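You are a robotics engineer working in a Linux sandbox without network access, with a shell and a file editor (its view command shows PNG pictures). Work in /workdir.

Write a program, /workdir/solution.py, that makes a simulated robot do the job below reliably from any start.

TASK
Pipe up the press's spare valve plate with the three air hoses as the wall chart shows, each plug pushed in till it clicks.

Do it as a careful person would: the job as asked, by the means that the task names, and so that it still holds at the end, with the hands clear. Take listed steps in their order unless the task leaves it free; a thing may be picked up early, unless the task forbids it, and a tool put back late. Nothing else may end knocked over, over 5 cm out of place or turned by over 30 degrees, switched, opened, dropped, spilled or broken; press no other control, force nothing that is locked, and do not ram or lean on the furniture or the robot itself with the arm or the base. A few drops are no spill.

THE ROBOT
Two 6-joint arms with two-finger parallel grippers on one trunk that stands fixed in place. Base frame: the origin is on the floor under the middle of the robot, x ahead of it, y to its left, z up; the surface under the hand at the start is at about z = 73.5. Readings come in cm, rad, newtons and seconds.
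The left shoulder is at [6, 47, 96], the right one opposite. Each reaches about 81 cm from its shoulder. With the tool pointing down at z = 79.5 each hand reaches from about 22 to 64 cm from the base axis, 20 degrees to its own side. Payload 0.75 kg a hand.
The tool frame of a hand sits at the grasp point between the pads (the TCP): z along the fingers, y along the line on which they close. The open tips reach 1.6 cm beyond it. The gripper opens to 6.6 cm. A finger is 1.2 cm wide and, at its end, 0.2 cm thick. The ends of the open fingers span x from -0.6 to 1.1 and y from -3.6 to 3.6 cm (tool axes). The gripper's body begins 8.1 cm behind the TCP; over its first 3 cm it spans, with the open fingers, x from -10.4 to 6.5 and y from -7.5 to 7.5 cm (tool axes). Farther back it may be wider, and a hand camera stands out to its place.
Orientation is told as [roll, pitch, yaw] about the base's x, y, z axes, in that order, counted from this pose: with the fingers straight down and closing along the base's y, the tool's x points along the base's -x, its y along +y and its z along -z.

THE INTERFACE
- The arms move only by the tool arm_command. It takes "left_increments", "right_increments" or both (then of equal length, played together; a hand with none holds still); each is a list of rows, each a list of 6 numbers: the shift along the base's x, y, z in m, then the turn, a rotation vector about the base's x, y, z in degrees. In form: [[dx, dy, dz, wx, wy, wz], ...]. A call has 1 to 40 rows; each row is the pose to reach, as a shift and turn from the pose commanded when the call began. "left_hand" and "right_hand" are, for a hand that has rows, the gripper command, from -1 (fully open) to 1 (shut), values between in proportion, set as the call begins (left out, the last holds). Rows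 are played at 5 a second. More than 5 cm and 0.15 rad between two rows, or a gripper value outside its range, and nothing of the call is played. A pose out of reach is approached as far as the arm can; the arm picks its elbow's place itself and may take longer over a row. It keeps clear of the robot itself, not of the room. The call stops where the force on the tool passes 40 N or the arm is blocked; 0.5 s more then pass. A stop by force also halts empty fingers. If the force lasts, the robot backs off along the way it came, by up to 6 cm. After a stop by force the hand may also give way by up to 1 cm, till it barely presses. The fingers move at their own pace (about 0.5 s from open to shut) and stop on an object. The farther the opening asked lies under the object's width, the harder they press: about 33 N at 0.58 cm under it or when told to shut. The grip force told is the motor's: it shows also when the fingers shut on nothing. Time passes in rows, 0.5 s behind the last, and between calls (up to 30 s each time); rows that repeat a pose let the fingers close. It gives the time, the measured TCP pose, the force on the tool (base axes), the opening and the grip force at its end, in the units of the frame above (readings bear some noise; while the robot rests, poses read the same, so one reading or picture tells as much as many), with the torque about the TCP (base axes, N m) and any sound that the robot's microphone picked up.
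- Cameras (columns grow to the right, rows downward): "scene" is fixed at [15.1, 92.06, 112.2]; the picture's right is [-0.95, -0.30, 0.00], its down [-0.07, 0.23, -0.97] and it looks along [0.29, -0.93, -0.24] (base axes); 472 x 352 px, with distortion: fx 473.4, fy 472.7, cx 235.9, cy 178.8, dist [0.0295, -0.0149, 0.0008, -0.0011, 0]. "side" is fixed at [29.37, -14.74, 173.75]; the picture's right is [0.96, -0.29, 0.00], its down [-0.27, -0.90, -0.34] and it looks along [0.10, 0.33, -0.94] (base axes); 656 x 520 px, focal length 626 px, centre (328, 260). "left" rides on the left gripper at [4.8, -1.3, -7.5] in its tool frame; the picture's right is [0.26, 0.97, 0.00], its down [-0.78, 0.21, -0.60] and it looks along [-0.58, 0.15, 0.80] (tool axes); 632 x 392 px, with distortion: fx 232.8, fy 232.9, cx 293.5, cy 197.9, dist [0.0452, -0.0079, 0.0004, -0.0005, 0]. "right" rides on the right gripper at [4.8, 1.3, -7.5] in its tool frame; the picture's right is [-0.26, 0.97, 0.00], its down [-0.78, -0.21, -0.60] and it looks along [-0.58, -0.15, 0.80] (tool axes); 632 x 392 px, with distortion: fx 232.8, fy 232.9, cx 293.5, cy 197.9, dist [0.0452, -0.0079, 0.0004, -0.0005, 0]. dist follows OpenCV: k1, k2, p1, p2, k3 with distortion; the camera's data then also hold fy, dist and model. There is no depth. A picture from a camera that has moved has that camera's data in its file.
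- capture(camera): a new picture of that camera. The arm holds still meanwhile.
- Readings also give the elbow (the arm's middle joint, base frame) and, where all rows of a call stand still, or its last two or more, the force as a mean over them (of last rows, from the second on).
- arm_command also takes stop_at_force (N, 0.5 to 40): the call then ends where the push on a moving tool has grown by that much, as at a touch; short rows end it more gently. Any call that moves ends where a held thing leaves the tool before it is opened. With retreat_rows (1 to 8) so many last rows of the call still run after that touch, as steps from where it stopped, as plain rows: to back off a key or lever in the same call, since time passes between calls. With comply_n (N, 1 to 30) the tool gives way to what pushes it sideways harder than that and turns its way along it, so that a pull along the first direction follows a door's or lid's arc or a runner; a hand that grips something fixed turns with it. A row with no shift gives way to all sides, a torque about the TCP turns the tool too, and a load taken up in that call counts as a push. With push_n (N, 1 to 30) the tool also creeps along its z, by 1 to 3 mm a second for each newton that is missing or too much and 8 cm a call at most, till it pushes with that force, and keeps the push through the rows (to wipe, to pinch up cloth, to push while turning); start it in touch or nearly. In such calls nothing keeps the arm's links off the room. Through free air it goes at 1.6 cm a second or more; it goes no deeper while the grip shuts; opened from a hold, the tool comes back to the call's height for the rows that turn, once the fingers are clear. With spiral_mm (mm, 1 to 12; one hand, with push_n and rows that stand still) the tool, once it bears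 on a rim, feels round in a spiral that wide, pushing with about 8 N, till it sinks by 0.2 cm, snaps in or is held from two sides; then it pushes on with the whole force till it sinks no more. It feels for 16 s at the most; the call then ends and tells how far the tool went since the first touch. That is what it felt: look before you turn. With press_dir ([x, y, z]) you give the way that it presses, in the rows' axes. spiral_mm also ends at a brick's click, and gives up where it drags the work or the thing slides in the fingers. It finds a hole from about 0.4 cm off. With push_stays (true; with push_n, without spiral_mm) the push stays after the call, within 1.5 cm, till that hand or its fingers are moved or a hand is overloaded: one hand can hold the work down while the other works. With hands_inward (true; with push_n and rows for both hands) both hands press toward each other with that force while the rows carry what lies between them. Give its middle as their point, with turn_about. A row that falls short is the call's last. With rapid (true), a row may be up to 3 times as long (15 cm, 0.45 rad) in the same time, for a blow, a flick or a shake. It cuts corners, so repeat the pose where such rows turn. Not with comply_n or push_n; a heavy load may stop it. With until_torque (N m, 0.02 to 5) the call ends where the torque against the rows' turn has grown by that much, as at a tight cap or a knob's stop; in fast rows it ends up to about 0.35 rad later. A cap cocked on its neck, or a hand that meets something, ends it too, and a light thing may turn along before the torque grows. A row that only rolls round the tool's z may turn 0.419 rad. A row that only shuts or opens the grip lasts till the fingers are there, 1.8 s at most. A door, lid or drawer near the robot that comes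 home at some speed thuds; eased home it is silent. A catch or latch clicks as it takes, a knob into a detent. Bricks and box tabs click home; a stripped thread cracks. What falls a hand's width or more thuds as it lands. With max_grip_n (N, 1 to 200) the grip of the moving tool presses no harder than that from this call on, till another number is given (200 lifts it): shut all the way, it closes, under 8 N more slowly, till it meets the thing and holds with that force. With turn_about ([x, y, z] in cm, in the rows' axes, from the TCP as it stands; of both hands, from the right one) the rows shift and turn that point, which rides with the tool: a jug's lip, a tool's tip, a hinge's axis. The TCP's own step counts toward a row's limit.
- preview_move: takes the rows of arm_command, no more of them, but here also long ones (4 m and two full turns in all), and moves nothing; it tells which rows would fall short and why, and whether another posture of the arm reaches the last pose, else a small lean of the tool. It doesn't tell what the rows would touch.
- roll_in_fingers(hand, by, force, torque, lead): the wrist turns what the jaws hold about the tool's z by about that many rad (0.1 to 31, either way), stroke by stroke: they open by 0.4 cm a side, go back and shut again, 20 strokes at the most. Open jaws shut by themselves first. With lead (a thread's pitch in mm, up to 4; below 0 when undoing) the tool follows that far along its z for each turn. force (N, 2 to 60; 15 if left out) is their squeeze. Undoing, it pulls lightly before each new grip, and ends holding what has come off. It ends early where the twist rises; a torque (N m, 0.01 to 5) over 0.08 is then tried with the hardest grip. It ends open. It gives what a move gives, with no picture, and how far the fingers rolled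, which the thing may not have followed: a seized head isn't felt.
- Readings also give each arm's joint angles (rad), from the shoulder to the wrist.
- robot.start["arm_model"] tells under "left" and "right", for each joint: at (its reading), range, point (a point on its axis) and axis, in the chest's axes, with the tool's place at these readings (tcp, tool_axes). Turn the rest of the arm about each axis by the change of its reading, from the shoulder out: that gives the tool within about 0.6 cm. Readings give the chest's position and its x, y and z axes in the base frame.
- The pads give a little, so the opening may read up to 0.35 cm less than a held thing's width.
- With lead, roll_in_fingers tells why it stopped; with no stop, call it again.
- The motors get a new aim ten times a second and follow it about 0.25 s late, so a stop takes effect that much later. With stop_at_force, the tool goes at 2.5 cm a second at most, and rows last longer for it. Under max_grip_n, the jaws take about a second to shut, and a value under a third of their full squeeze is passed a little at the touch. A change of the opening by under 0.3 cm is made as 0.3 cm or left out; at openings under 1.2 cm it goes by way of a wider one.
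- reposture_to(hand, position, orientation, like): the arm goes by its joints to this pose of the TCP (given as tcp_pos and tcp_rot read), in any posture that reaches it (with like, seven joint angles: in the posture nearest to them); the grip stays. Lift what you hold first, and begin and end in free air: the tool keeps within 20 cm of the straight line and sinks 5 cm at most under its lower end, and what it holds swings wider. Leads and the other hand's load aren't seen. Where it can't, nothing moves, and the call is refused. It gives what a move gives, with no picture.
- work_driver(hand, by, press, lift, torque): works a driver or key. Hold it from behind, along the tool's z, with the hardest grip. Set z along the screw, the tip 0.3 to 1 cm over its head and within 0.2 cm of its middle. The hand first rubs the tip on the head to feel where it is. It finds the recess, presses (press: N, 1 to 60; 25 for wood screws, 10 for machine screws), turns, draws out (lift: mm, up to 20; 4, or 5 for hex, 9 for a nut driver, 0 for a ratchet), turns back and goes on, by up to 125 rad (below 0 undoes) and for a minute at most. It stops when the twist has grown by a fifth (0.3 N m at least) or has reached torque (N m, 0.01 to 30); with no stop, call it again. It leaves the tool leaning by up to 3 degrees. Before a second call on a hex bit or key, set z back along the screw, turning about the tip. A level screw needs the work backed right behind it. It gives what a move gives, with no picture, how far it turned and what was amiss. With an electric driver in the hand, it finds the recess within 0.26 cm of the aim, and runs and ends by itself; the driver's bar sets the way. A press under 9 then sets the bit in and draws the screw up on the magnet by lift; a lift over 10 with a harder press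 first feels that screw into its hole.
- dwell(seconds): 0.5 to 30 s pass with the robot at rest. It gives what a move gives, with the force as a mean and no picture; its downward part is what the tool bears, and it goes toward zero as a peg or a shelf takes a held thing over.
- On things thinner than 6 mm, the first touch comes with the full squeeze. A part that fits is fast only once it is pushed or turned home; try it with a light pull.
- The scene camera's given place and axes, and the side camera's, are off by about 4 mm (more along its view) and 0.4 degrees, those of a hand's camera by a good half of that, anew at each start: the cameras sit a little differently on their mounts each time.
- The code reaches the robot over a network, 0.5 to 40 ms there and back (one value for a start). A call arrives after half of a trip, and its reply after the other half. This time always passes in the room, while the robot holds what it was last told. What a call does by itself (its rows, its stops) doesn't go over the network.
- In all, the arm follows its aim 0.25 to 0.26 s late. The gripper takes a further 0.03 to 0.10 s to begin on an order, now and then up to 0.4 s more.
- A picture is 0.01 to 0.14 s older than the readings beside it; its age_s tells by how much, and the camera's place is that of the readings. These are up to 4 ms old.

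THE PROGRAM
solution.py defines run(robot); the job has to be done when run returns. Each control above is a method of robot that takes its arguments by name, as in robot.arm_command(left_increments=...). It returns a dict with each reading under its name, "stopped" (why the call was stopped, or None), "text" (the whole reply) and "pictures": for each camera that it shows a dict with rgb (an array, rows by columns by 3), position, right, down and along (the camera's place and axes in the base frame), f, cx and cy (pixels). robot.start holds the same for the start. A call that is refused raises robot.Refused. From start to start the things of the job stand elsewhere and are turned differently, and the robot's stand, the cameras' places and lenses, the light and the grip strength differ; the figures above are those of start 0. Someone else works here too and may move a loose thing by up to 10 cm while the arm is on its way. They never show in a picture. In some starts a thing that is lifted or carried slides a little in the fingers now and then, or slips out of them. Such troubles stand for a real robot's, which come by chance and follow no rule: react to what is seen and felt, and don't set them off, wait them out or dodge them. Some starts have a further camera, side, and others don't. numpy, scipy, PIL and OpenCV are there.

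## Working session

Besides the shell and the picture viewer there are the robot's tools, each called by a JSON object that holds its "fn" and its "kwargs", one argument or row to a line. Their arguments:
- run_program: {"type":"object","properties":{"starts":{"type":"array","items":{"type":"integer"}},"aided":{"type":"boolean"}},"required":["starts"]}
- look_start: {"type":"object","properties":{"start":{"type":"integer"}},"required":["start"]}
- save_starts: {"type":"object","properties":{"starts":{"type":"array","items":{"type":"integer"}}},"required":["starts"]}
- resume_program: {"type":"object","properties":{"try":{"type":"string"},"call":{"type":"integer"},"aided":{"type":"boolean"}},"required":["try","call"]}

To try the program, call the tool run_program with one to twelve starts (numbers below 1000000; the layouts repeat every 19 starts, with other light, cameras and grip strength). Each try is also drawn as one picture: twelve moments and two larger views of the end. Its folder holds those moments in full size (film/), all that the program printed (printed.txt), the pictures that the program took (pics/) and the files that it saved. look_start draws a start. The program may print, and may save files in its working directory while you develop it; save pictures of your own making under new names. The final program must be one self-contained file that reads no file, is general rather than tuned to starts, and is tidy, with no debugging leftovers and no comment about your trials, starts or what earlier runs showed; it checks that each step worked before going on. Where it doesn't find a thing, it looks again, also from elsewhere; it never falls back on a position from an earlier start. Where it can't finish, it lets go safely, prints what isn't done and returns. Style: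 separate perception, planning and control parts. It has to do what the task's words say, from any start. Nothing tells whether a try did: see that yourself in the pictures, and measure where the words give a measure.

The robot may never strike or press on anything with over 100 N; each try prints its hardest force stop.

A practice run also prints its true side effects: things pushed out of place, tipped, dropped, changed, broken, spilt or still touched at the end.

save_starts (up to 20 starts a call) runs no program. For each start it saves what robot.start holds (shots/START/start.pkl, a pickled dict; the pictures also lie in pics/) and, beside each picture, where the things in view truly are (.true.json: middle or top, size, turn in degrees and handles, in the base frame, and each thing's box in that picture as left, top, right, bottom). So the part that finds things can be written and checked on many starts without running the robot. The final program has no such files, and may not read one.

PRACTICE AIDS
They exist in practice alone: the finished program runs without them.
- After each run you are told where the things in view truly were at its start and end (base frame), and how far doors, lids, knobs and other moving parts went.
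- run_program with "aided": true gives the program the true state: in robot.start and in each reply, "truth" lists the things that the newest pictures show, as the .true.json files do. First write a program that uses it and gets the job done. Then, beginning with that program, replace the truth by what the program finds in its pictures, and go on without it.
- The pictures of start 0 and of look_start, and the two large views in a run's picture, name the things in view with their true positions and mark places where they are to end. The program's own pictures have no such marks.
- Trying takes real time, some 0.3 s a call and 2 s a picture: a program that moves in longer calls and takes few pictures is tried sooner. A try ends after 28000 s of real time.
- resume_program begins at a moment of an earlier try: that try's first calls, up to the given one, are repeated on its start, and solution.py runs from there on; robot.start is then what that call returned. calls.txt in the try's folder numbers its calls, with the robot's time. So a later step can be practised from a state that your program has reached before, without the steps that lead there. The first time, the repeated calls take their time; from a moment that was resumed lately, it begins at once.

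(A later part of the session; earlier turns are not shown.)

```bash
cd /workdir && cat src/e_plan.py
```

```text
# ======================================================================================
# Planning
# ======================================================================================

GRIP_PLACE = -0.75  # where along a plug the pads take it
TILTS = (15, 20, 25, 30, 35, 40)
LOOK_BACK = 10.0  # how far behind its grasp the hand stops to look
CARRY_HEIGHT = 8.0


def hand_points(width):
    """Points on the outside of the fingers and of the gripper's body, in the tool frame."""
    finger = [TIP_FRONT, TIP_BACK + 0.2 * Y, ROOT_BACK, ROOT_FRONT, [-1.0, 1.2, -1.0], [1.85, 2.5, -3.5],
              [-2.4, 0.6, -4.5], [-2.4, 3.0, -4.5], [1.85, 3.4, -5.5], [-2.6, 3.4, -7.0]]
    body = itertools.product(np.linspace(-10.4, 6.5, 9), np.linspace(-7.5, 7.5, 7), (-8.1, -11.1))
    return np.concatenate([on_finger(finger, -1, width), on_finger(finger, 1, width), list(body)])


def clearance(tool, width):
    """The least distance from the hand to the plate and the wall, and from its body to the table."""
    points = tool(hand_points(width))
    outside = np.maximum(LOW - points[:, None], points[:, None] - HIGH)
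    gaps = np.linalg.norm(np.maximum(outside, 0), axis=2) + np.minimum(outside.max(2), 0)
    return min(gaps.min(), WALL - 1 - points[:, 0].max(), points[20:, 2].min() - 1.5)


def grasp_pose(plug, tilt, skew=0.0, place=GRIP_PLACE):
    """The tool with its pads on both sides of a plug, and its fingertips level with the plug's underside."""
    axes = tool_axes(0, tilt)
    tips = np.array([TIP_FRONT, TIP_BACK])
    above = -(tips @ axes[2]).min() - RADIUS
    ahead = 0.2 / np.cos(np.radians(tilt)) - np.tan(np.radians(tilt)) * above
    tool = plug @ Pose(turn(np.radians(skew) * Z), place * X) @ Pose(axes, [ahead, 0, above])
    return tool.moved(max(0.0, -tool(tips)[:, 2].min()) * Z)


def backed(tool, distance):
    return tool.moved(-distance * tool.R[:, 2])


def nominal_hold(tilt):
    """A plug's pose in the tool frame after a faultless grasp."""
    plug = Pose(p=RADIUS * Z)
    return grasp_pose(plug, tilt).inv() @ plug


def sits_well(hold):
    """Whether the pads cover enough of the sleeve for a firm push."""
    front, back = hold.inv()([TIP_FRONT, TIP_BACK])
    return -1.9 < (front[0] + back[0]) / 2 < 0.5 and min(front[2], back[2]) < -0.2


def insertion_cost(arm, port, hold, roll):
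    start, end = (port_pose(port, roll, *place) @ hold.inv() for place in ((-3.0, 2.5), (HOME_DEPTH, 0.0)))
    if clearance(end, 1.5) < 0.25:
        return np.inf
    return 0.5 * arm.strain(start) + 1.5 * arm.strain(end) + (roll / 15) ** 2


def plan_insertion(arm, port, hold):
    """The cost of bringing a plug that is held so into a port, and the best roll about its axis."""
    return min((insertion_cost(arm, port, hold, roll), roll) for roll in range(-30, 31, 5))


def pick_cost(arm, plug, tilt, skew):
    tool = grasp_pose(plug, tilt, skew)
    if min(clearance(tool, 3.3), clearance(backed(tool, 5), 3.3)) < 0.6:
        return np.inf
    return 0.6 * arm.strain(tool) + 0.3 * arm.strain(backed(tool, LOOK_BACK)) + 0.1 * arm.strain(tool.moved(6 * Z))


@dataclass(order=True)
class Grasp:
    """A way to take a plug: the tool's tilt against it, and by how much their headings differ."""
    cost: float
    arm: object = field(default=None, compare=False)
    tilt: float = 0.0
    skew: float = 0.0


def direct_grasp(arms, plug, port):
    """The best grasp with which one arm can both take the plug and push it into the port."""
    options = [Grasp(np.inf)]
    for arm, tilt in itertools.product(arms, TILTS):
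        insertion = arm.insertion_cost(port, tilt) + ((tilt - 22) / 14) ** 2
        for skew in (0, -12, 12) if insertion < np.inf else ():
            options.append(Grasp(insertion + pick_cost(arm, plug, tilt, skew) + abs(skew) / 8, arm, tilt, skew))
    return min(options)


def plain_grasps(arms, plug):
    """All grasps with which a plug can be lifted."""
    grasps = [Grasp(pick_cost(arm, plug, tilt, skew) + abs(skew) / 30 + abs(tilt - 15) / 60, arm, tilt, skew)
              for arm in arms for tilt in (0, 15, 30, 45) for skew in (0, 180)]
    return [grasp for grasp in grasps if grasp.cost < np.inf]


def loop_area(ports, passes=()):
    """Left, right and near bound of what a hose covers between two ports, and where it passes on its way there."""
    left, right = (PORTS[port] for port in ports)
    return max([left, *passes]) + 3.5, min([right, *passes]) - 3.5, 0.2 * (left - right) - 21


def intrusion(point, area):
    left, right, near = area
    return max(0.0, min(left - point[1], point[1] - right, point[0] - near))


@dataclass
class Move:
    """A plug goes into its port or, where a place is given, is laid down there first.

    With a handle, it is that spot on its hose which is taken and drawn to the place.
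    """
    plug: Sighting
    port: str
    grasp: Grasp
    place: Pose = None
    handle: Pose = None

    @property
    def landing(self):
        """About where the plug's sleeve comes to lie."""
        return self.place((self.handle or self.plug.pose).inv()(self.plug.sleeve))


class Planner:
    """Chooses the next move, so that no hose is twisted and no loose plug ends up under a finished loop."""

    def __init__(self, arms, chart, seated, plugs, pictures):
        self.arms, self.chart, self.seated, self.plugs, self.pictures = arms, chart, seated, plugs, pictures
        self.loops = [loop_area(ports) for ports in chart.values() if all(port in seated for port in ports)]

    def partner(self, plug):
        return next((other for other in self.plugs if other.colour == plug.colour and other is not plug), None)

    def anchor(self, plug):
        """Where the other end of a plug's hose is; None if it neither shows nor sits in a port."""
        ends = [port_point(port) for port in self.chart[plug.colour] if port in self.seated]
        return self.partner(plug).pose.p if self.partner(plug) else next(iter(ends), None)

    def port_for(self, plug):
        """The left plug of a hose goes into the left port."""
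        ports, other = [port for port in self.chart[plug.colour] if port not in self.seated], self.partner(plug)
        if other is None:
            return min(ports, key=lambda port: abs(PORTS[port] - plug.pose.p[1]))
        left = np.cross(Z, plug.pose.R[:, 0] + other.pose.R[:, 0] + 0.5 * X)
        return ports[int((plug.pose.p - other.pose.p) @ left < 0)]

    def blockers(self, colour):
        return [plug for plug in self.plugs if plug.colour != colour and plug.shifts < 2 and plug.failures < 4
                and intrusion(plug.sleeve, loop_area(self.chart[colour])) > 1.0]

    def crowd(self, spot, width, colour):
        """How much of the room about a spot is taken up by hoses of other colours, in every picture that shows it."""
        return min((crowding(picture, spot, width, -0.6, colour) for picture in self.pictures
                    if picture.shows(picture.pixels(spot.p))), default=0.05)

    def cover(self, plug):
        """How much other hoses lie in the fingers' way down to a plug."""
        spots = [(plug.pose @ Pose(p=(GRIP_PLACE - lean * height) * X)).moved(height * Z)
                 for height in (0, 1.5, 3) for lean in (0, 0.5)]
        return max(self.crowd(spot, 3.0, plug.colour) for spot in spots)

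    def trouble(self, plug):
        return 30 * self.cover(plug) + 5 * (1 - plug.sureness) + 8 * plug.failures

    def by_hose(self, plug):
        """A covered plug is drawn out by its hose; after two tries in vain, the other way is taken."""
        return (self.cover(plug) > 0.07 and plug.shifts < 3) != (plug.failures % 4 > 1)

    def insertion(self, plug):
        """The cost and the move for putting a plug in; it is best where it draws its partner after it."""
        port, ports = self.port_for(plug), self.chart[plug.colour]
        grasp = direct_grasp(self.arms, plug.pose, port)
        cost = 0.5 * min(grasp.cost, 12) + self.trouble(plug)
        if self.partner(plug):
            side = -1 if port == ports[0] else 1
            cost += 0.6 * max(0, side * (PORTS[port] - plug.pose.p[1]))
            cost += 3 * sum(intrusion([-9, PORTS[port] + 13 * side], loop) for loop in self.loops)
        return cost, Move(plug, port, grasp)

    def shift(self, plug, keep_clear):
        """A move that lays a plug down clear of those loops, where it can go straight into its port from."""
        port, partner, grasps = self.port_for(plug), self.partner(plug), plain_grasps(self.arms, plug.pose)
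        anchor, options = self.anchor(plug), []
        for x, y, heading in itertools.product((-21.5, -19.5, -15, -10), np.arange(-28, 29, 2), (-30, 0, 30)):
            place = plug_pose([x, y, RADIUS], level(heading))
            cost = np.linalg.norm(place.p - plug.pose.p) / 5 + abs(wrap(heading - plug.heading)) / 60
            if anchor is not None:
                cost += max(0, abs(np.linalg.norm(place.p - anchor) - 14) - 5) / (3 if partner else 0.5)
            cost += 3 * sum(intrusion(place(-0.8 * X), loop) for loop in keep_clear)
            if partner and (y > anchor[1]) != (port == self.chart[plug.colour][0]):
                cost += 6
            options.append((cost, place))
        best, move = np.inf, None
        for cost, place in sorted(options, key=lambda option: option[0]):
            if cost > best or not grasps:
                break
            cost += 10 * max(self.crowd(place @ Pose(p=along * X), 5.0, plug.colour) for along in (-1.5, 0.5))
            cost += direct_grasp(self.arms, place, port).cost if cost < best else 0
            for grasp in grasps:
                total = cost + grasp.cost
                total += pick_cost(grasp.arm, place, grasp.tilt, grasp.skew) if total < best else 0
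                if total < best:
                    best, move = total, Move(plug, port, grasp, place)
        return move

    def drag(self, plug, keep_clear):
        """A move that draws a plug by its hose out from under others, and clear of the plate and those loops."""
        anchor, lies, options = None if self.partner(plug) else self.anchor(plug), plug.pose.p * [1, 1, 0], []
        for along, handle in trace_hose(self.pictures, plug):
            crowd = max(self.crowd(handle.moved(height * Z), 3.6, plug.colour) for height in (0, 2, 4))
            for heading, way in itertools.product(range(0, 360, 20), (5, 8, 11, 14)):
                end = handle.p + way * level(heading)
                trail = lies - end * [1, 1, 0]
                lands = end + unit(trail) * min(np.linalg.norm(trail), np.linalg.norm(lies - handle.p))
                faults = [lands[0] + 9, -23 - lands[0], 5 - np.linalg.norm(lands - lies), -29 - end[0], abs(end[1]) - 30,
                          0 if anchor is None else np.linalg.norm(end - anchor) + along - HOSE_LENGTH,
                          *(intrusion(lands, loop) for loop in keep_clear),
                          *(intrusion(point, loop) / 2 for loop in self.loops for point in (handle.p, end))]
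                cost = 30 * crowd + along / 8 + way / 6 + 2 * np.maximum(faults, 0).sum()
                options.append((cost + np.linalg.norm(unit(trail) - handle.R[:, 0]), handle, plug_pose(end, trail)))
        best, move = np.inf, None
        for cost, handle, place in sorted(options, key=lambda option: option[0]):
            if cost > best:
                break
            for arm, tilt, skew in itertools.product(self.arms, (0, 15), (0, 180)):
                total = cost + pick_cost(arm, handle, tilt, skew) + pick_cost(arm, place, tilt, skew)
                if total < best:
                    best, move = total, Move(plug, None, Grasp(total, arm, tilt, skew), place, handle)
        return move

    def moves(self):
        """The moves that could come next, the best first."""
        def rank(colour):
            begun = any(port in self.seated for port in self.chart[colour])
            stuck = min(plug.failures for plug in self.plugs if plug.colour == colour) // 5
            return stuck, not begun, bool(self.blockers(colour)), -PORTS[self.chart[colour][0]]

        for colour in sorted({plug.colour for plug in self.plugs}, key=rank):
            swept = loop_area(self.chart[colour], [plug.pose.p[1] for plug in self.plugs if plug.colour == colour])
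            for plug in sorted(self.blockers(colour), key=self.trouble):
                for way in (self.drag, self.shift)[::1 if self.by_hose(plug) else -1]:
                    yield way(plug, [*self.loops, swept])
            options = [self.insertion(plug) for plug in self.plugs if plug.colour == colour]
            for _, move in sorted(options, key=lambda option: option[0]):
                if self.by_hose(move.plug):
                    yield self.drag(move.plug, self.loops)
                if move.grasp.cost > 8 and move.plug.shifts < 3:
                    yield self.shift(move.plug, self.loops)
                yield move if move.grasp.cost < np.inf else self.drag(move.plug, self.loops)

    def corner(self, start, end):
        """Where a carried plug turns: it goes forward first, out from under other hoses, but round the loops."""
        corners = np.array([[max(start[0], -9), start[1], CARRY_HEIGHT], [min(start[0], -9), end[1], CARRY_HEIGHT]])
        return min(corners, key=lambda corner: sum(intrusion(corner, loop) for loop in self.loops) > 0)
```

```bash
cd /workdir && head -c 29000 src/g_job.py
```

```text
# ======================================================================================
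# Control: taking, carrying and pushing home a plug
# ======================================================================================

class Setback(Exception):
    """A step did not work out; the hand is empty or has to be emptied, and the job goes on afresh."""


class Snag(Setback):
    """A hose in tow has caught on something."""


class Hand:
    """The skills of one arm. `seated` holds the ports that have their plugs; `hold` is a plug's pose in the tool."""
    SNAG_FORCE, PUSH_FORCE = 24, 34

    def __init__(self, arm, seated):
        self.arm, self.seated = arm, seated
        self.colour = self.hold = None

    def seated_plugs(self):
        return [port_pose(port, 0, HOME_DEPTH) for port in self.seated]

    def look(self):
        return self.arm.look(self.seated_plugs())

    def mask_seated(self, picture):
        picture.hidden |= plug_cover(picture, self.seated_plugs())
        return picture

    def go(self, *goals, **options):
        if not self.arm.move(*goals, **options):
            raise Setback(f"the {self.arm.name} arm was stopped: {self.arm.stopped}")

    def haul(self, *goals):
        """Goes through the poses with a hose in tow, and stops if it catches."""
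        self.arm.relax()
        if not self.arm.move(*goals, stop_at_force=self.SNAG_FORCE):
            raise Snag(f"the {self.arm.name} arm was stopped with a hose in tow: {self.arm.stopped}")

    def pinch(self, tool):
        """Sets the fingertips on the table at a pose close by, eases off and shuts them."""
        arm = self.arm
        self.go(tool.moved(-0.1 * Z), pace=1.0, contact=True)
        if arm.pose.p[2] > tool.p[2] + 0.12:
            self.go(tool.moved(-0.1 * Z), pace=1.0, contact=True)
        for _ in range(2):
            if arm.relax() and arm.grip(0.0):
                break

    def sight(self, plug, within):
        """Finds a plug anew from where the hand is."""
        found = [other for other in find_plugs([self.mask_seated(self.look())], plug.colour, (plug.sleeve, within + 0.6))
                 if other.sureness > 0.3 and np.linalg.norm(other.sleeve - plug.sleeve) < within]
        if not found:
            raise Setback(f"the {plug.colour} plug is not where it was seen")
        return max(found, key=lambda other: other.sureness - 0.1 * np.linalg.norm(other.sleeve - plug.sleeve))

    def pick(self, move):
        """Comes down on a plug in stages, looking after each, and lifts it a little."""
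        arm, plug, grasp = self.arm, move.plug, move.grasp

        def target(place=GRIP_PLACE):
            tool = grasp_pose(plug.pose, grasp.tilt, grasp.skew, place)
            if arm.strain(tool, slack=True) == np.inf or clearance(tool, 3.3) < 0.2:
                raise Setback(f"the {plug.colour} plug lies out of reach")
            return tool

        self.go(backed(target(), LOOK_BACK), **arm.grip_option(3.4))
        plug = self.sight(plug, 5.0)
        if move.place is None:
            grasp = min(direct_grasp([arm], plug.pose, move.port), Grasp(99, arm, grasp.tilt, grasp.skew))
        self.go(backed(target(), 5.0))
        plug = self.sight(plug, 2.0)
        _, opening, place = min(
            (crowding(plug.picture, plug.pose @ Pose(p=place * X), opening, 2 * RADIUS)
             + 0.03 * (3.4 - opening) + 0.05 * abs(place - GRIP_PLACE), opening, place)
            for opening in (3.4, 2.8, 2.3) for place in GRIP_PLACE + np.array([-0.5, -0.25, 0, 0.25, 0.5]))
        self.go(backed(target(place), 2.2), pace=1.5, **arm.grip_option(opening))
        plug = self.sight(plug, 1.2)
        self.pinch(target(place))
        self.colour, self.hold = plug.colour, centred(arm.pose.inv() @ plug.pose)
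        self.check_grip()
        self.go(arm.pose.moved(2.5 * Z), pace=1.2)
        self.check_hold()

    def drag(self, move):
        """Takes a hose at the move's handle and draws it low over the table to the move's place."""
        arm, grasp = self.arm, move.grasp
        start, end = (grasp_pose(spot, grasp.tilt, grasp.skew, 0.0) for spot in (move.handle, move.place))
        for distance in (LOOK_BACK, 5.0, 2.2):
            self.go(backed(start, distance), **arm.grip_option(3.0))
            self.look()
        try:
            self.pinch(start)
            if not 0.2 < arm.width < 1.0:
                raise Setback(f"the fingers do not hold the {move.plug.colour} hose alone")
            self.haul(start.moved(0.8 * Z), end.moved(0.8 * Z))
        finally:
            self.let_go()

    def check_grip(self):
        if not 1.1 < self.arm.width < 1.6:
            raise Setback(f"the fingers do not hold the {self.colour} plug alone")

    def check_hold(self):
        """Looks where the hand is, and how the plug sits in it."""
        arm = self.arm
        self.check_grip()
        for _ in range(2):
            picture = arm.look([*self.seated_plugs(), arm.pose @ self.hold])
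            picture.camera = arm.mount
            picture.hidden[:] = False
            hold = find_held(picture, self.colour, self.hold)
            if hold:
                self.hold = centred(hold, exactly=False)
                return
        raise Setback(f"the {self.colour} plug does not show between the fingers")

    def tip_from(self, port):
        return (self.arm.pose @ self.hold)(TIP_END * X) - port_point(port)

    def bring(self, port, roll, depth, lift=0.0, **options):
        self.go(port_pose(port, roll, depth, lift) @ self.hold.inv(), **options)

    def best_roll(self, port):
        cost, roll = plan_insertion(self.arm, port, self.hold)
        if cost == np.inf or not sits_well(self.hold):
            raise Setback(f"the {self.colour} plug sits badly in the fingers")
        return roll

    def carry(self, port, corner):
        """Lifts the plug over the other hoses and takes it by way of the corner to before its port."""
        arm = self.arm
        start, end = arm.pose @ self.hold, port_pose(port, self.best_roll(port), -4.5, 3.0)
        lifted = start.moved(max(0.0, CARRY_HEIGHT - start.p[2]) * Z)
        ways = [lifted.moved(share * (corner - lifted.p), start.to(end)[3:] * 0.6) for share in (1, 0.6, 0.3)]
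        ways = [way for way in ways if arm.strain(way @ self.hold.inv()) < 4][:1]
        self.haul(*(pose @ self.hold.inv() for pose in (lifted, *ways, end)))
        self.check_hold()

    def insert(self, port):
        for _ in range(3):
            roll = self.best_roll(port)
            self.line_up(port, roll)
            if self.enter(port, roll) and self.push_home(port, roll):
                return self.let_go()
            self.draw_back(port, roll)
        raise Setback(f"the {self.colour} plug did not click into {port}")

    def line_up(self, port, roll):
        """Creeps up to the port, looking after each step."""
        for depth, lift in ((-2.6, 0.8), (-1.7, 0.0), (-1.0, 0.0), (-0.55, 0.0)):
            self.bring(port, roll, depth, lift, pace=1.0)
            self.check_hold()
        for _ in range(4):
            tip = self.tip_from(port)
            if np.hypot(*tip[1:]) < 0.1:
                break
            self.bring(port, roll, min(tip[0] + 0.12, -0.25), pace=1.0)
            self.check_hold()

    def enter(self, port, roll):
        """Puts the tip into the bore; false if it stays on the rim."""
        arm, home = self.arm, port_pose(port, roll, HOME_DEPTH) @ self.hold.inv()
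        arm.clicked = False
        if not (arm.located and sits_well(self.hold) and clearance(home, 1.5) > 0.1):
            return False
        for depth in (0.0, 0.5):
            self.bring(port, roll, depth, pace=0.3, contact=True)
        for _ in range(3):
            if self.tip_from(port)[0] < 0.2:
                arm.nudge(np.zeros(6), 2.5 * X, port_point(port))
        self.check_hold()
        depth, *aside = self.tip_from(port)
        return depth > 0.3 or np.hypot(*aside) < 0.22

    def push(self, port, track):
        """Presses a little harder into the port, up to the limit, and steers the tool back on its track."""
        arm = self.arm
        effort = np.clip((self.PUSH_FORCE - np.linalg.norm(arm.force)) / 4, -1, 1)
        stray = arm.pose.to(track) * [0, 1, 1, 1, 1, 1]
        return arm.nudge(0.7 * stray + np.r_[0.04 * effort * X, 0, 0, 0], 0.8 * effort * X, port_point(port))

    def push_home(self, port, roll):
        """Pushes in small steps till the plug clicks, and keeps it in line with the port by sight."""
        arm, begun = self.arm, self.tip_from(port)[0]
        for step in range(20):
            clicked = arm.clicked
            track = (port_pose(port, roll, 0.0) @ self.hold.inv()).moved(np.clip(self.tip_from(port), -0.1, 0.1))
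            stopped = not (self.push(port, track) and self.push(port, track))
            self.check_hold()
            depth, pressure = self.tip_from(port)[0], -arm.force[0]
            on_rim = step > 2 and depth < min(0.3, begun + 0.1)
            bottomed = depth > HOME_DEPTH - 0.08 and pressure > self.PUSH_FORCE - 5
            if clicked or stopped or on_rim or bottomed:
                break
        return depth > HOME_DEPTH - (0.3 if arm.clicked else 0.15)

    def inspect(self, colour, port, tilt):
        """Looks closely at a plug in its port, and pushes it home if it stands proud."""
        arm, hold, depth = self.arm, nominal_hold(tilt), HOME_DEPTH
        _, roll = plan_insertion(arm, port, hold)
        for distance in (7.0, 4.5, 2.2):
            self.go(backed(port_pose(port, roll, depth) @ hold.inv(), distance), **arm.grip_option(3.2))
            depth = find_in_port(self.look(), colour, port)
            if depth is None or not arm.located:
                raise Setback(f"the {colour} plug does not show clearly in {port}")
            if depth > HOME_DEPTH - 0.09:
                return self.go(backed(arm.pose, 7.0 - distance))
        self.go(port_pose(port, roll, depth) @ hold.inv(), pace=1.0, contact=True)
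        self.colour, self.hold, arm.clicked = colour, hold, False
        try:
            arm.grip(0.0)
            self.check_hold()
            if not self.push_home(port, roll):
                raise Setback(f"the {colour} plug does not go home in {port}")
        finally:
            self.let_go()
        if not arm.clicked:
            raise Setback(f"the {colour} plug was pushed again in {port} and needs another look")

    def draw_back(self, port, roll):
        self.arm.relax()
        self.go(self.arm.pose.moved(-1.6 * X), pace=0.4)
        self.bring(port, roll, -3.5, 1.2, pace=1.0)
        self.check_hold()

    def let_go(self):
        self.arm.relax()
        self.arm.grip(2.8)
        self.colour = self.hold = None
        self.retreat()

    def retreat(self):
        arm = self.arm
        arm.move(backed(arm.pose, 3.5), backed(arm.pose, 6.0).moved(4 * Z), pace=1.5)

    def put_down(self, place=None):
        """Lays what the fingers hold on the table, at the given pose of the plug or about where it is."""
        arm = self.arm
        plug = arm.pose @ self.hold
        latched = any(np.linalg.norm(self.tip_from(port) - HOME_DEPTH * X) < 0.35 for port in PORTS)
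        if arm.width > 0.3 and not latched:
            if place is None:
                if plug.p[0] > -5 and plug.p[2] > 3:
                    arm.relax()
                    arm.move(arm.pose.moved(-3.0 * X), pace=0.6)
                place = plug_pose([min(plug.p[0], -10.0), plug.p[1], RADIUS], plug.R[:, 0] * [1, 1, 0])
            tool = place @ self.hold.inv()
            tool = tool.moved(max(0.1, 0.1 - tool(hand_points(1.5))[:, 2].min()) * Z)
            height = max(arm.pose.p[2], tool.p[2] + (6.0 if np.linalg.norm((place.p - plug.p)[:2]) > 2 else 0.0))
            arm.relax()
            if not arm.move(*(pose.moved((height - pose.p[2]) * Z) for pose in (arm.pose, tool)),
                            stop_at_force=self.SNAG_FORCE):
                tool = arm.pose.moved((tool.p[2] - arm.pose.p[2] + 0.3) * Z)
            arm.move(tool.moved(1.0 * Z), pace=1.5)
            arm.move(tool, pace=1.0, contact=True)
        self.let_go()

    def recover(self):
        """Empties the hand and takes it up off the hoses."""
        if self.hold:
            self.put_down()
        elif self.arm.pose.p[2] < 10:
            self.retreat()

    def hover(self, place, heading, tilt):
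        """Goes with open fingers to a pose high over the table, or as near to it as is easy for the arm."""
        arm = self.arm
        shifts = np.array(list(itertools.product((0, 4, 8), arm.side * np.arange(-6, 31, 2), (0, -4, -8))))
        poses = [Pose(tool_axes(arm.side * heading, tilt), place + shift) for shift in shifts]
        costs = np.array([arm.strain(pose) for pose in poses]) + 0.2 * np.linalg.norm(shifts * [2, 1, 1], axis=1)
        if costs.min() < np.inf:
            arm.move(poses[costs.argmin()], pace=4.0, **arm.grip_option(arm.FULL_OPENING))

    def park(self):
        shoulder = self.arm.calibration.to_work(self.arm.kinematics.shoulder)
        self.hover([-22, shoulder[1] - self.arm.side * 12, 32], 0, 0)


def centred(hold, exactly=True):
    """A plug's pose in the tool frame with its y towards the tool's; flat pads also centre and align it."""
    keep = [1, 0 if exactly else 1, 1]
    axis = unit(hold.R[:, 0] * keep)
    up = unit(np.cross(axis, Y * np.sign(hold.R[1, 1])))
    return Pose(np.c_[axis, np.cross(up, axis), up], hold.p * keep)


# ======================================================================================
# The job
# ======================================================================================

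TABLE_HEIGHT = 73.5
MAX_STEPS = 36
# Views over the table: the left and the right hand's place, how far they turn inward, and their tilt.
VIEWS = [([-29, 13, 36], [-29, -15, 36], -15, 10), ([-24, 24, 30], [-24, -8, 30], -15, -5),
         ([-24, 4, 28], [-24, -27, 28], 0, 0)]


def fixed_pictures(robot):
    """Pictures of the fixed cameras: those of the start, then new ones with the hands out of the way."""
    names = [name for name in ("scene", "side") if name in robot.start["pictures"]]
    yield [Picture(robot.start["pictures"][name]) for name in names]
    for _ in range(2):
        robot.arm_command(**{name + "_increments": [[0, side * 0.03 * k, 0.005 * k, 0, 0, 0] for k in range(1, 5)]
                             for name, side in (("left", 1), ("right", -1))})
        yield [Picture(robot.capture(camera=name)["pictures"][name]) for name in names]


def find_work_frame(robot):
    """The transform from the base frame to the work frame, and the pictures in which the plate was found."""
    for pictures in fixed_pictures(robot):
        for height in TABLE_HEIGHT + np.array([0, -4, 4, -8, 8]):
            found = [(*find_plate(picture, height), picture) for picture in pictures]
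            found = [(plate, fit, picture) for plate, fit, picture in found if fit.agreeing > 80 and fit.share > 0.4]
            for plate, _, picture in found:
                picture.camera = plate.inv() @ picture.reported
            if found:
                plate = max(found, key=lambda result: result[1].agreeing)[0]
                return Pose(turn(Z * rotvec(plate.R)[2]), plate.p).inv(), [picture for _, _, picture in found]
    return None, []


class Job:
    def __init__(self, robot, to_work, fixed):
        self.fixed, self.chart = fixed, None
        self.seated, self.inspected = set(), set()
        self.failures, self.shifts = [], []
        self.hands = {arm: Hand(arm, self.seated) for arm in (Arm(robot, name, to_work) for name in ("left", "right"))}

    def ports(self):
        return [(colour, port) for colour, ports in self.chart.items() for port in ports]

    def missing(self, colour):
        return [port for port in self.chart[colour] if port not in self.seated]

    def view(self, left, right, heading, tilt):
        """Brings both hands over the table, the one with the freer way first, and takes their pictures."""
        hands, places = list(self.hands.values()), (left, right)
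        for k in sorted((0, 1), key=lambda k: -abs(places[k][1] - hands[1 - k].arm.pose.p[1])):
            hands[k].hover(places[k], heading, tilt)
        pictures = [hand.look() for hand in hands]
        self.chart = self.chart or read_chart(pictures + self.fixed)
        if self.chart:
            self.check_ports(pictures)
        return [hand.mask_seated(picture) for hand, picture in zip(hands, pictures)]

    def check_ports(self, pictures):
        """Notes which of the ports in view have their plugs."""
        for colour, port in self.ports():
            sleeve = port_pose(port, 0, HOME_DEPTH)(np.outer([SHOULDER[0], RIM[0]], X))
            views = [picture for picture in pictures if picture.shows(picture.pixels(sleeve)).all()]
            if any(find_in_port(picture, colour, port) is not None for picture in views):
                self.seated.add(port)
            elif views:
                self.seated.discard(port)

    def survey(self):
        """Looks from one view after another till the chart is read and all loose plugs show."""
        pictures, plugs = [], []
        for view in VIEWS:
            pictures += self.view(*view)
            if self.chart:
                plugs = [plug for colour in self.chart for plug in self.loose_plugs(pictures, colour)]
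                if sum(plug.sureness > 0.5 for plug in plugs) == len(PORTS) - len(self.seated):
                    break
        if not self.chart:
            raise Setback("the wall chart can't be read")
        return plugs, pictures

    def loose_plugs(self, pictures, colour):
        plugs = [plug for plug in find_plugs(pictures, colour) if plug.sureness > 0.3] if self.missing(colour) else []
        for plug in plugs:
            plug.failures, plug.shifts = (sum(other == colour and np.linalg.norm(point - plug.sleeve) < within
                                              for other, point in record)
                                          for record, within in ((self.failures, 2.0), (self.shifts, 6.0)))
        return sorted(plugs, key=lambda plug: 0.15 * plug.failures - plug.sureness)[:len(self.missing(colour))]

    def take_hand(self, arm):
        """The hand of that arm, with the other one out of its way."""
        next(hand for other, hand in self.hands.items() if other is not arm).park()
        return self.hands[arm]

    def make_move(self, plugs, pictures):
        planner = Planner(list(self.hands), self.chart, self.seated, plugs, pictures)
        move = next(filter(None, planner.moves()), None)
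        if move is None:
            raise Setback("no loose plug shows that can be reached")
        hand, plug = self.take_hand(move.grasp.arm), move.plug
        self.inspected.clear()
        self.failures.append((plug.colour, plug.sleeve))
        if move.handle:
            hand.drag(move)
        elif move.place:
            hand.pick(move)
            hand.put_down(move.place)
        else:
            hand.pick(move)
            try:
                hand.carry(move.port, planner.corner(plug.pose.p, port_point(move.port)))
            except Snag:
                self.failures.append((plug.colour, plug.sleeve))
                hand.put_down(plug.pose)
                raise
            hand.insert(move.port)
            self.seated.add(move.port)
            self.failures.pop()
        if move.place:
            self.shifts.append((plug.colour, move.landing))

    def inspect(self):
        """Checks from close by that every plug is right home."""
        hand = None
        for colour, port in sorted(self.ports(), key=lambda pair: -PORTS[pair[1]]):
            if port not in self.inspected:
                grasp = min(Grasp(arm.insertion_cost(port, tilt) + abs(tilt - 20) / 20, arm, tilt)
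                            for arm in self.hands for tilt in TILTS)
                if hand is not self.hands[grasp.arm]:
                    hand = self.take_hand(grasp.arm)
                hand.inspect(colour, port, grasp.tilt)
                self.inspected.add(port)

    def run(self):
        for _ in range(MAX_STEPS):
            try:
                plugs, pictures = self.survey()
                if len(self.seated) < len(PORTS):
                    self.make_move(plugs, pictures)
                else:
                    self.inspect()
                    break
            except Setback as setback:
                print(setback)
                for hand in self.hands.values():
                    hand.recover()
        for hand in self.hands.values():
            hand.park()
        self.report()

    def report(self):
        empty, doubtful = set(PORTS) - self.seated, self.seated - self.inspected
        if empty:
            print(f"Not done: no plug is in {', '.join(sorted(empty))}.")
        elif doubtful:
            print(f"Not sure that the plug is right home in {', '.join(sorted(doubtful))}.")
        else:
            print("All six plugs are home.")


def run(robot):
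    to_work, fixed = find_work_frame(robot)
    if to_work is None:
        print("Not done: the valve plate was not found, and no hose is plugged in.")
    else:
        Job(robot, to_work, fixed).run()
```

```bash
cd /workdir && cat src/d_plug.py
```

```text
# ======================================================================================
# Perception: fingers, plugs and hoses
# ======================================================================================
# A plug's frame sits in its middle, x towards its tip. Measures are (place along x, radius).

REAR, SHOULDER, RIM = (-2.48, 0.47), (-1.85, 0.725), (0.35, 0.725)
RADIUS, NUT_END, TIP_END = 0.75, 1.1, 2.55
HOME_DEPTH = TIP_END - NUT_END
HOSE_RADIUS, HOSE_LENGTH = 0.32, 31.0

# Corners of a finger in the tool frame, y counted from its pad.
TIP_FRONT, TIP_BACK = np.array([-0.16, 0.0, 1.54]), np.array([0.83, 0.04, 1.65])
ROOT_FRONT, ROOT_BACK = np.array([-1.8, 0.46, -3.0]), np.array([1.33, 1.32, -1.0])


def on_finger(points, side, width):
    return (np.asarray(points, float) + width / 2 * Y) * [1, side, 1]


def fit_mount(picture, mount, width):
    """Corrects a hand camera's place on the tool by the outlines of the fingers."""
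    lines = [(TIP_FRONT, ROOT_FRONT, 14, -Y - 0.3 * X), (TIP_FRONT, TIP_BACK, 5, Z - Y),
             (TIP_BACK, ROOT_BACK, 12, X + Z)]
    edges = Edges.join([Edges.line(*on_finger([a, b], side, width), count, out * [1, side, 1], LIGHT, -1, 0.5)
                        for a, b, count, out in lines for side in (-1, 1)])
    prior = spread([0.2, 0.2, 0.25], 0.25)
    fits = [fit_edges(picture, lambda x: mount.moved(x[:3], x[3:]).inv(), lambda eye: edges, prior, (12, 8, 4, 2),
                      np.r_[guess, 0, 0, 0]) for guess in itertools.product((-0.3, 0.3), (-0.3, 0.3), (-0.5, 0, 0.5))]
    return max(fits, key=lambda fit: fit.agreeing - 0.3 * np.sum(fit.change ** 2 / np.diag(prior)))


def finger_mask(picture, mount, width):
    root = TIP_FRONT + 1.9 * (ROOT_FRONT - TIP_FRONT)
    outlines = [[TIP_BACK, TIP_FRONT, root, [1, 6, -6.5], TIP_BACK + 2.4 * (ROOT_BACK - TIP_BACK)],
                [[1.85, 0.6, -3.5], [1.85, 8, -3.5], [1, 8, -7], root]]
    mask = np.zeros((picture.height, picture.width), np.uint8)
    for outline, side in itertools.product(outlines, (-1, 1)):
        corners = on_finger(outline, side, width)
        border = np.linspace(corners, np.roll(corners, -1, 0), 8, axis=1).reshape(-1, 3)
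        cv2.fillPoly(mask, [np.rint(picture.project(mount.inv()(border))).astype(np.int32)], 1)
    return grown(mask, 7)


def plug_pose(centre, axis):
    axis = unit(axis)
    left = unit(np.cross(Z, axis))
    return Pose(np.c_[axis, left, np.cross(axis, left)], centre)


def port_pose(port, roll, depth, lift=0.0):
    """A plug in line with a port, with its tip that deep in it."""
    return Pose(turn(np.radians(roll) * X), port_point(port) + (depth - TIP_END) * X + lift * Z)


def plug_edges(colour, eye, crease):
    """The outline of a plug's coloured sleeve as seen from the eye, in the plug's frame.

    With `crease`, also the line where its lit rear cone meets its shaded side.
    """
    radial, channel = ring(48), CHANNEL[colour]
    taper = unit([SHOULDER[1] - REAR[1], SHOULDER[0] - REAR[0]])
    surfaces = [-X + 0 * radial, taper[1] * radial - taper[0] * X, radial]
    parts = []
    for k, (place, radius) in enumerate((REAR, SHOULDER, RIM)):
        points = place * X + radius * radial
        facing = [np.sum(unit(eye - points) * normal, 1) for normal in surfaces]
        if k < 2:
            keep = (facing[k] * facing[k + 1] < 0) & ((np.abs(radial @ unit(np.cross(X, eye))) * radius > 0.5)
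                                                      | (eye[0] > place))
            outward = surfaces[k] + surfaces[k + 1]
        else:
            keep, outward = facing[2] > 0.05, radial + X
        parts.append(Edges.at(points, np.cross(X, radial), outward, channel, 1, 0.5)[keep])
        if k == 1 and crease:
            parts.append(Edges.at(points, np.cross(X, radial), X, LIGHT, 1, 0.5)[facing[2] > 0.35])
    towards = unit(eye * [0, 1, 1])
    for (start, end), normal, count in (((REAR, SHOULDER), taper, 3), ((SHOULDER, RIM), (0.0, 1.0), 10)):
        lean = (end[1] + normal[0] / normal[1] * (eye[0] - end[0])) / np.linalg.norm(eye[1:])
        for side in (-1, 1) if abs(lean) < 0.9 else ():
            out = lean * towards + side * np.sqrt(1 - lean ** 2) * np.cross(X, towards)
            parts.append(Edges.line(start[0] * X + start[1] * out, end[0] * X + end[1] * out, count, out,
                                    channel, 1, 0.5))
    return Edges.join(parts)


# Spots (along, sideways, towards the eye) about a plug: on the sleeve, beside it, before it, on and beside the hose.
ON_SLEEVE = [(s, k, 0.2) for s in (-1.8, -1.2, -0.6, 0.0) for k in (-0.48, 0.0, 0.48)]
BESIDE = [(s, k, 0.0) for s in (-1.7, -0.9, -0.1) for k in (-1.05, 1.05)]
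BEFORE = [(s, k, 0.75) for s in (1.6, 2.3) for k in (-0.45, 0.0, 0.45)]
ON_NUT = [(0.75, k, 0.6) for k in (-0.25, 0.0, 0.25)]
ON_HOSE = [(s, k, 0.0) for s in (-2.9, -3.7) for k in (-0.3, 0.0, 0.3)]
BESIDE_HOSE = [(-2.8, k, -0.3) for k in (-0.75, 0.75)]


def plug_likeness(picture, colour, centres, axes):
    """How much the picture looks like a plug at each place and direction, from 0 to 1."""
    sideways = unit(np.cross(axes, picture.camera.p - centres))
    frames = np.stack([axes, sideways, np.cross(sideways, axes)], 1)

    def paint(spots, name=colour):
        pixels = picture.pixels(centres[:, None] + np.array(spots) @ frames)
        return np.where(picture.shows(pixels, 0), picture.lookup(picture.paint[name], pixels), 0.4)

    nut = paint(ON_NUT, "yellow") * (1 if colour == "yellow" else 1 - paint(ON_NUT))
    hose = paint(ON_HOSE).reshape(-1, 2, 3).max(2)
    parts = [paint(ON_SLEEVE), 1 - paint(BESIDE), 1 - paint(BEFORE), nut, hose, 1 - paint(BESIDE_HOSE)]
    return np.prod([1 - weight * (1 - part.mean(1)) for part, weight in zip(parts, (1, 0.8, 0.7, 0.3, 0.4, 0.3))], 0)


def fit_plug(picture, colour, pose, prior, guess=np.zeros(6), crease=False):
    """Fits a plug's outline. The prior is given in the axes of the plug."""
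    def placed(change):
        return pose @ Pose(turn(change[3:]), change[:3])

    reaches = [max(2.0, round(picture.scale(pose.p) * size)) for size in (0.3, 0.2, 0.1, 0.07)]
    fit = fit_edges(picture, lambda x: picture.camera.inv() @ placed(x), lambda eye: plug_edges(colour, eye, crease),
                    prior, reaches, guess)
    return placed(fit.change), fit


@dataclass
class Sighting:
    """A loose plug: how sure the sight is (0 to 1), and how often it was tried in vain or shifted."""
    colour: str
    pose: Pose
    sureness: float
    picture: Picture
    failures: int = 0
    shifts: int = 0

    @property
    def heading(self):
        return heading_of(self.pose.R[:, 0])

    @property
    def sleeve(self):
        return self.pose(-0.8 * X)


def axis_at(heading, pitch):
    return level(heading) * np.cos(np.radians(pitch)) + Z * np.sin(np.radians(pitch))


def paint_depth(picture, colour):
    """How many pixels deep each pixel lies in paint of that colour."""
    paint = (picture.paint[colour] > 0.5) & ~picture.hidden
    return cv2.distanceTransform(paint.astype(np.uint8), cv2.DIST_L2, 5)


def sleeve_spots(picture, others, colour):
    """Points before the plate where a picture shows paint as thick as a sleeve, and the others don't gainsay it."""
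    depth = paint_depth(picture, colour)
    rows, columns = np.nonzero((depth >= 1.9) & (depth >= 0.85 * ndimage.maximum_filter(depth, 5)))
    if not len(rows):
        return np.zeros((0, 3))
    heights = np.arange(RADIUS, 7.5, 0.6 if others else 1.2)
    spots = np.concatenate([picture.on_level(np.c_[columns, rows], height) for height in heights])
    radii = np.tile(depth[rows, columns], len(heights)) / picture.scale(spots)
    spots = spots[(radii > 0.45) & (radii < 1.4) & (np.abs(spots[:, :2] - [-19, 0]) < [18, 45]).all(1)]
    for other in others:
        pixels = other.pixels(spots)
        thick = other.lookup(paint_depth(other, colour), pixels) > 0.3 * other.scale(spots)
        spots = spots[thick | ~other.shows(pixels) | (spots[:, 2] < RADIUS + 0.1)]
    return spots[np.unique(np.rint(spots / 0.25), axis=0, return_index=True)[1]]


def plug_guesses(spots):
    """Centres and directions of plugs that have their sleeves at the spots and don't reach into the table."""
    directions = np.array([axis_at(heading, pitch) for heading in range(0, 360, 10) for pitch in (0, -20, -40, -60, 20)])
    axes, spots = np.tile(directions, (len(spots), 1)), np.repeat(spots, len(directions), 0)
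    keep = (spots[:, 2] + 3.3 * axes[:, 2] > 0.1) & (spots[:, 2] - 1.7 * axes[:, 2] > 0.4)
    return (spots + 0.8 * axes)[keep], axes[keep]


def joint_likeness(pictures, colour, centres, axes):
    """The mean likeness in the pictures; the sharper views, and those that show the place, count for more."""
    total = weights = 0
    for picture in pictures:
        shown = picture.shows(picture.pixels(centres - 0.8 * axes))
        weight = np.where(shown, 1, 0.4) / np.linalg.norm(centres - picture.camera.p, axis=1) ** 3
        total += weight * np.where(shown, plug_likeness(picture, colour, centres, axes), 0.3)
        weights += weight
    return total / weights


def settle_plug(pictures, colour, guess):
    """Refines a guess in the picture that shows it best. A plug that may well lie flat is taken to do so."""
    picture = max(pictures, key=lambda picture: picture.shows(picture.pixels(guess.p)) * picture.scale(guess.p))
    scale, ray = picture.scale(guess.p), unit(guess.p - picture.camera.p) @ guess.R
    close = scale > 9
    depth = block_diag(np.outer(ray, ray), np.zeros((3, 3))) if close else 0
    pose, fit = fit_plug(picture, colour, guess, spread(0.3, [0.01, 12 if close else 4, 6]) + depth)
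    if pose.p[2] < RADIUS or (pose.p[2] - RADIUS < 5 / scale and abs(pose.R[2, 0]) < 1.8 / scale):
        spot = picture.on_level(picture.pixels(pose(-0.8 * X)), RADIUS)[0]
        flat = plug_pose(spot, pose.R[:, 0] * [1, 1, 0]) @ Pose(p=0.8 * X)
        lying = fit_plug(picture, colour, flat, spread([0.5, 0.5, 0.12], [0.01, 4, 8]))
        if lying[1].share > 0.85 * fit.share:
            pose, fit = lying
    return pose, fit.share, picture


def find_plugs(pictures, colour, near=None):
    """The loose plugs of one colour, on the table or above it; the surest comes first. `near`: (point, radius)."""
    spots = np.concatenate([sleeve_spots(picture, [other for other in pictures if other is not picture], colour)
                            for picture in pictures])
    if near:
        spots = spots[np.linalg.norm(spots - near[0], axis=1) < near[1] + 0.6]
    if not len(spots):
        return []
    centres, axes = plug_guesses(spots[::len(spots) // 900 + 1])
    batches = np.array_split(np.arange(len(centres)), len(centres) // 5000 + 1)
    scores = np.concatenate([joint_likeness(pictures, colour, centres[batch], axes[batch]) for batch in batches])
    ranks = scores * np.where(centres[:, 2] > RADIUS + 0.1, 0.88, 1) * (1 - 0.25 * np.abs(axes[:, 2]))
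    found = []
    for _ in range(5):
        best = ranks.argmax()
        if ranks[best] < 0.3:
            break
        pose, share, picture = settle_plug(pictures, colour, plug_pose(centres[best], axes[best]))
        likeness = max(scores[best], joint_likeness(pictures, colour, pose.p[None], pose.R[None, :, 0])[0])
        if pose.p[2] > 0.2:
            found.append(Sighting(colour, pose, likeness * np.sqrt(share), picture))
        ranks[np.linalg.norm(centres - centres[best], axis=1) < 1.2] = 0
        for view in pictures:
            sleeves = view.pixels(centres - 0.8 * axes)
            ranks[view.shows(sleeves) & view.lookup(plug_cover(view, [pose]), sleeves)] = 0
    return distinct(found, 1.4)


def distinct(sightings, gap):
    """Of sightings whose sleeves are closer than the gap, only the surest; the surest comes first."""
    kept = []
    for plug in sorted(sightings, key=lambda plug: plug.sureness, reverse=True):
        if all(np.linalg.norm(plug.sleeve - other.sleeve) > gap for other in kept):
            kept.append(plug)
    return kept


def find_held(picture, colour, expected):
    """The pose of the plug between the fingers, which may have slid or swung in them; None if none shows."""
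    prior = spread([0.6, 0.05, 0.6], [0.01, 10, 1.5])
    changes = np.array([[along, 0, up, 0, swing, 0] for along in np.arange(-1.8, 1.9, 0.2)
                        for up in np.arange(-0.8, 1.3, 0.2) for swing in np.radians(np.arange(-30, 31, 5))])
    axes = np.c_[np.cos(changes[:, 4]), np.zeros(len(changes)), -np.sin(changes[:, 4])] @ expected.R.T
    scores = plug_likeness(picture, colour, expected(changes[:, :3]), axes)
    scores *= np.exp(-0.01 * np.sum(changes ** 2 / np.diag(prior), 1))
    guesses = np.zeros(6), changes[scores.argmax()]
    fits = [fit_plug(picture, colour, expected, prior, guess, crease=True) for guess in guesses]
    pose, fit = max(fits, key=lambda result: result[1].agreeing)
    return pose if fit.agreeing >= 22 and fit.share >= 0.55 else None


def find_in_port(picture, colour, port):
    """How deep the tip of a plug of that colour is in a port; None if none shows there."""
    depths = np.arange(0.0, HOME_DEPTH + 0.3, 0.1)
    centres = port_pose(port, 0, 0).p + np.outer(depths, X)
    scores = plug_likeness(picture, colour, centres, np.tile(X, (len(depths), 1)))
    if scores.max() < 0.25:
        return None
    fits = [fit_plug(picture, colour, port_pose(port, 0, depth), spread([0.2, 0.05, 0.04], [0.01, 1, 1]), crease=True)
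            for depth in HOME_DEPTH - np.array([0.0, 0.3, 0.6, 1.0])]
    pose, _ = max(fits, key=lambda result: result[1].agreeing)
    return pose(TIP_END * X)[0] - PORT_FACE


def hose_likeness(pictures, colour, spots):
    """The mean paint at spots, over the pictures in which nothing else covers them."""
    total, weights = 0.04, 0.1
    for picture in pictures:
        pixels = picture.pixels(spots)
        others = np.max([picture.lookup(paint, pixels) for name, paint in picture.paint.items() if name != colour], 0)
        weight = picture.shows(pixels) * (others < 0.5) * picture.scale(spots) / 8
        total, weights = total + weight * sample(picture.paint[colour], pixels), weights + weight
    return total / weights


def trace_hose(pictures, plug, length=16):
    """Follows a plug's hose over the table (a beam search). Gives (cm from the plug, pose) where it shows."""
    paths = np.array([[plug.pose(REAR[0] * X) * [1, 1, 0] + HOSE_RADIUS * Z]])
    headings, scores = np.array([plug.heading]), np.zeros(1)
    for _ in range(length):
        parents, bends = (grid.ravel() for grid in np.meshgrid(np.arange(len(scores)), np.arange(-24, 25, 6)))
        headings = headings[parents] + bends
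        spots = paths[parents, -1] - level(headings)
        scores = scores[parents] + hose_likeness(pictures, plug.colour, spots) - (bends / 60) ** 2
        best = np.argsort(-scores)[:400]
        paths, headings, scores = np.hstack([paths[parents], spots[:, None]])[best], headings[best], scores[best]
    path = paths[0]
    seen = hose_likeness(pictures, plug.colour, path) > 0.42
    return [(k, plug_pose([*path[k, :2], RADIUS], path[k - 1] - path[k + 1]))
            for k in range(2, length) if seen[k - 1:k + 2].all()]


def plug_cover(picture, poses):
    """Pixels that plugs at these poses cover."""
    mask = np.zeros((picture.height, picture.width), np.uint8)
    hull = np.concatenate([place * X + radius * ring(10) for place, radius in
                           ((-4.0, 0.6), (SHOULDER[0], 0.85), (NUT_END, 0.85), (TIP_END, 0.35))])
    for pose in poses:
        if np.all(picture.camera.inv()(pose(hull))[:, 2] > 1):
            cv2.fillConvexPoly(mask, cv2.convexHull(np.rint(picture.pixels(pose(hull))).astype(np.int32)), 1)
    return grown(mask, 5)


def crowding(picture, spot, opening, thickness, but=None):
    """The share of the fingers' way about a spot (a pose on a plug or hose) that hoses or plugs take up."""
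    across = np.arange(thickness / 2 + 0.3, opening / 2 + 0.55, 0.15)
    pixels = picture.pixels(spot(list(itertools.product(np.arange(-0.8, 0.81, 0.2), [*across, *-across], [-0.3]))))
    paint = np.max([picture.lookup(image, pixels) for colour, image in picture.paint.items() if colour != but], 0)
    return float(np.mean(picture.shows(pixels) * ramp(paint, 0.5, 0.9)))
```

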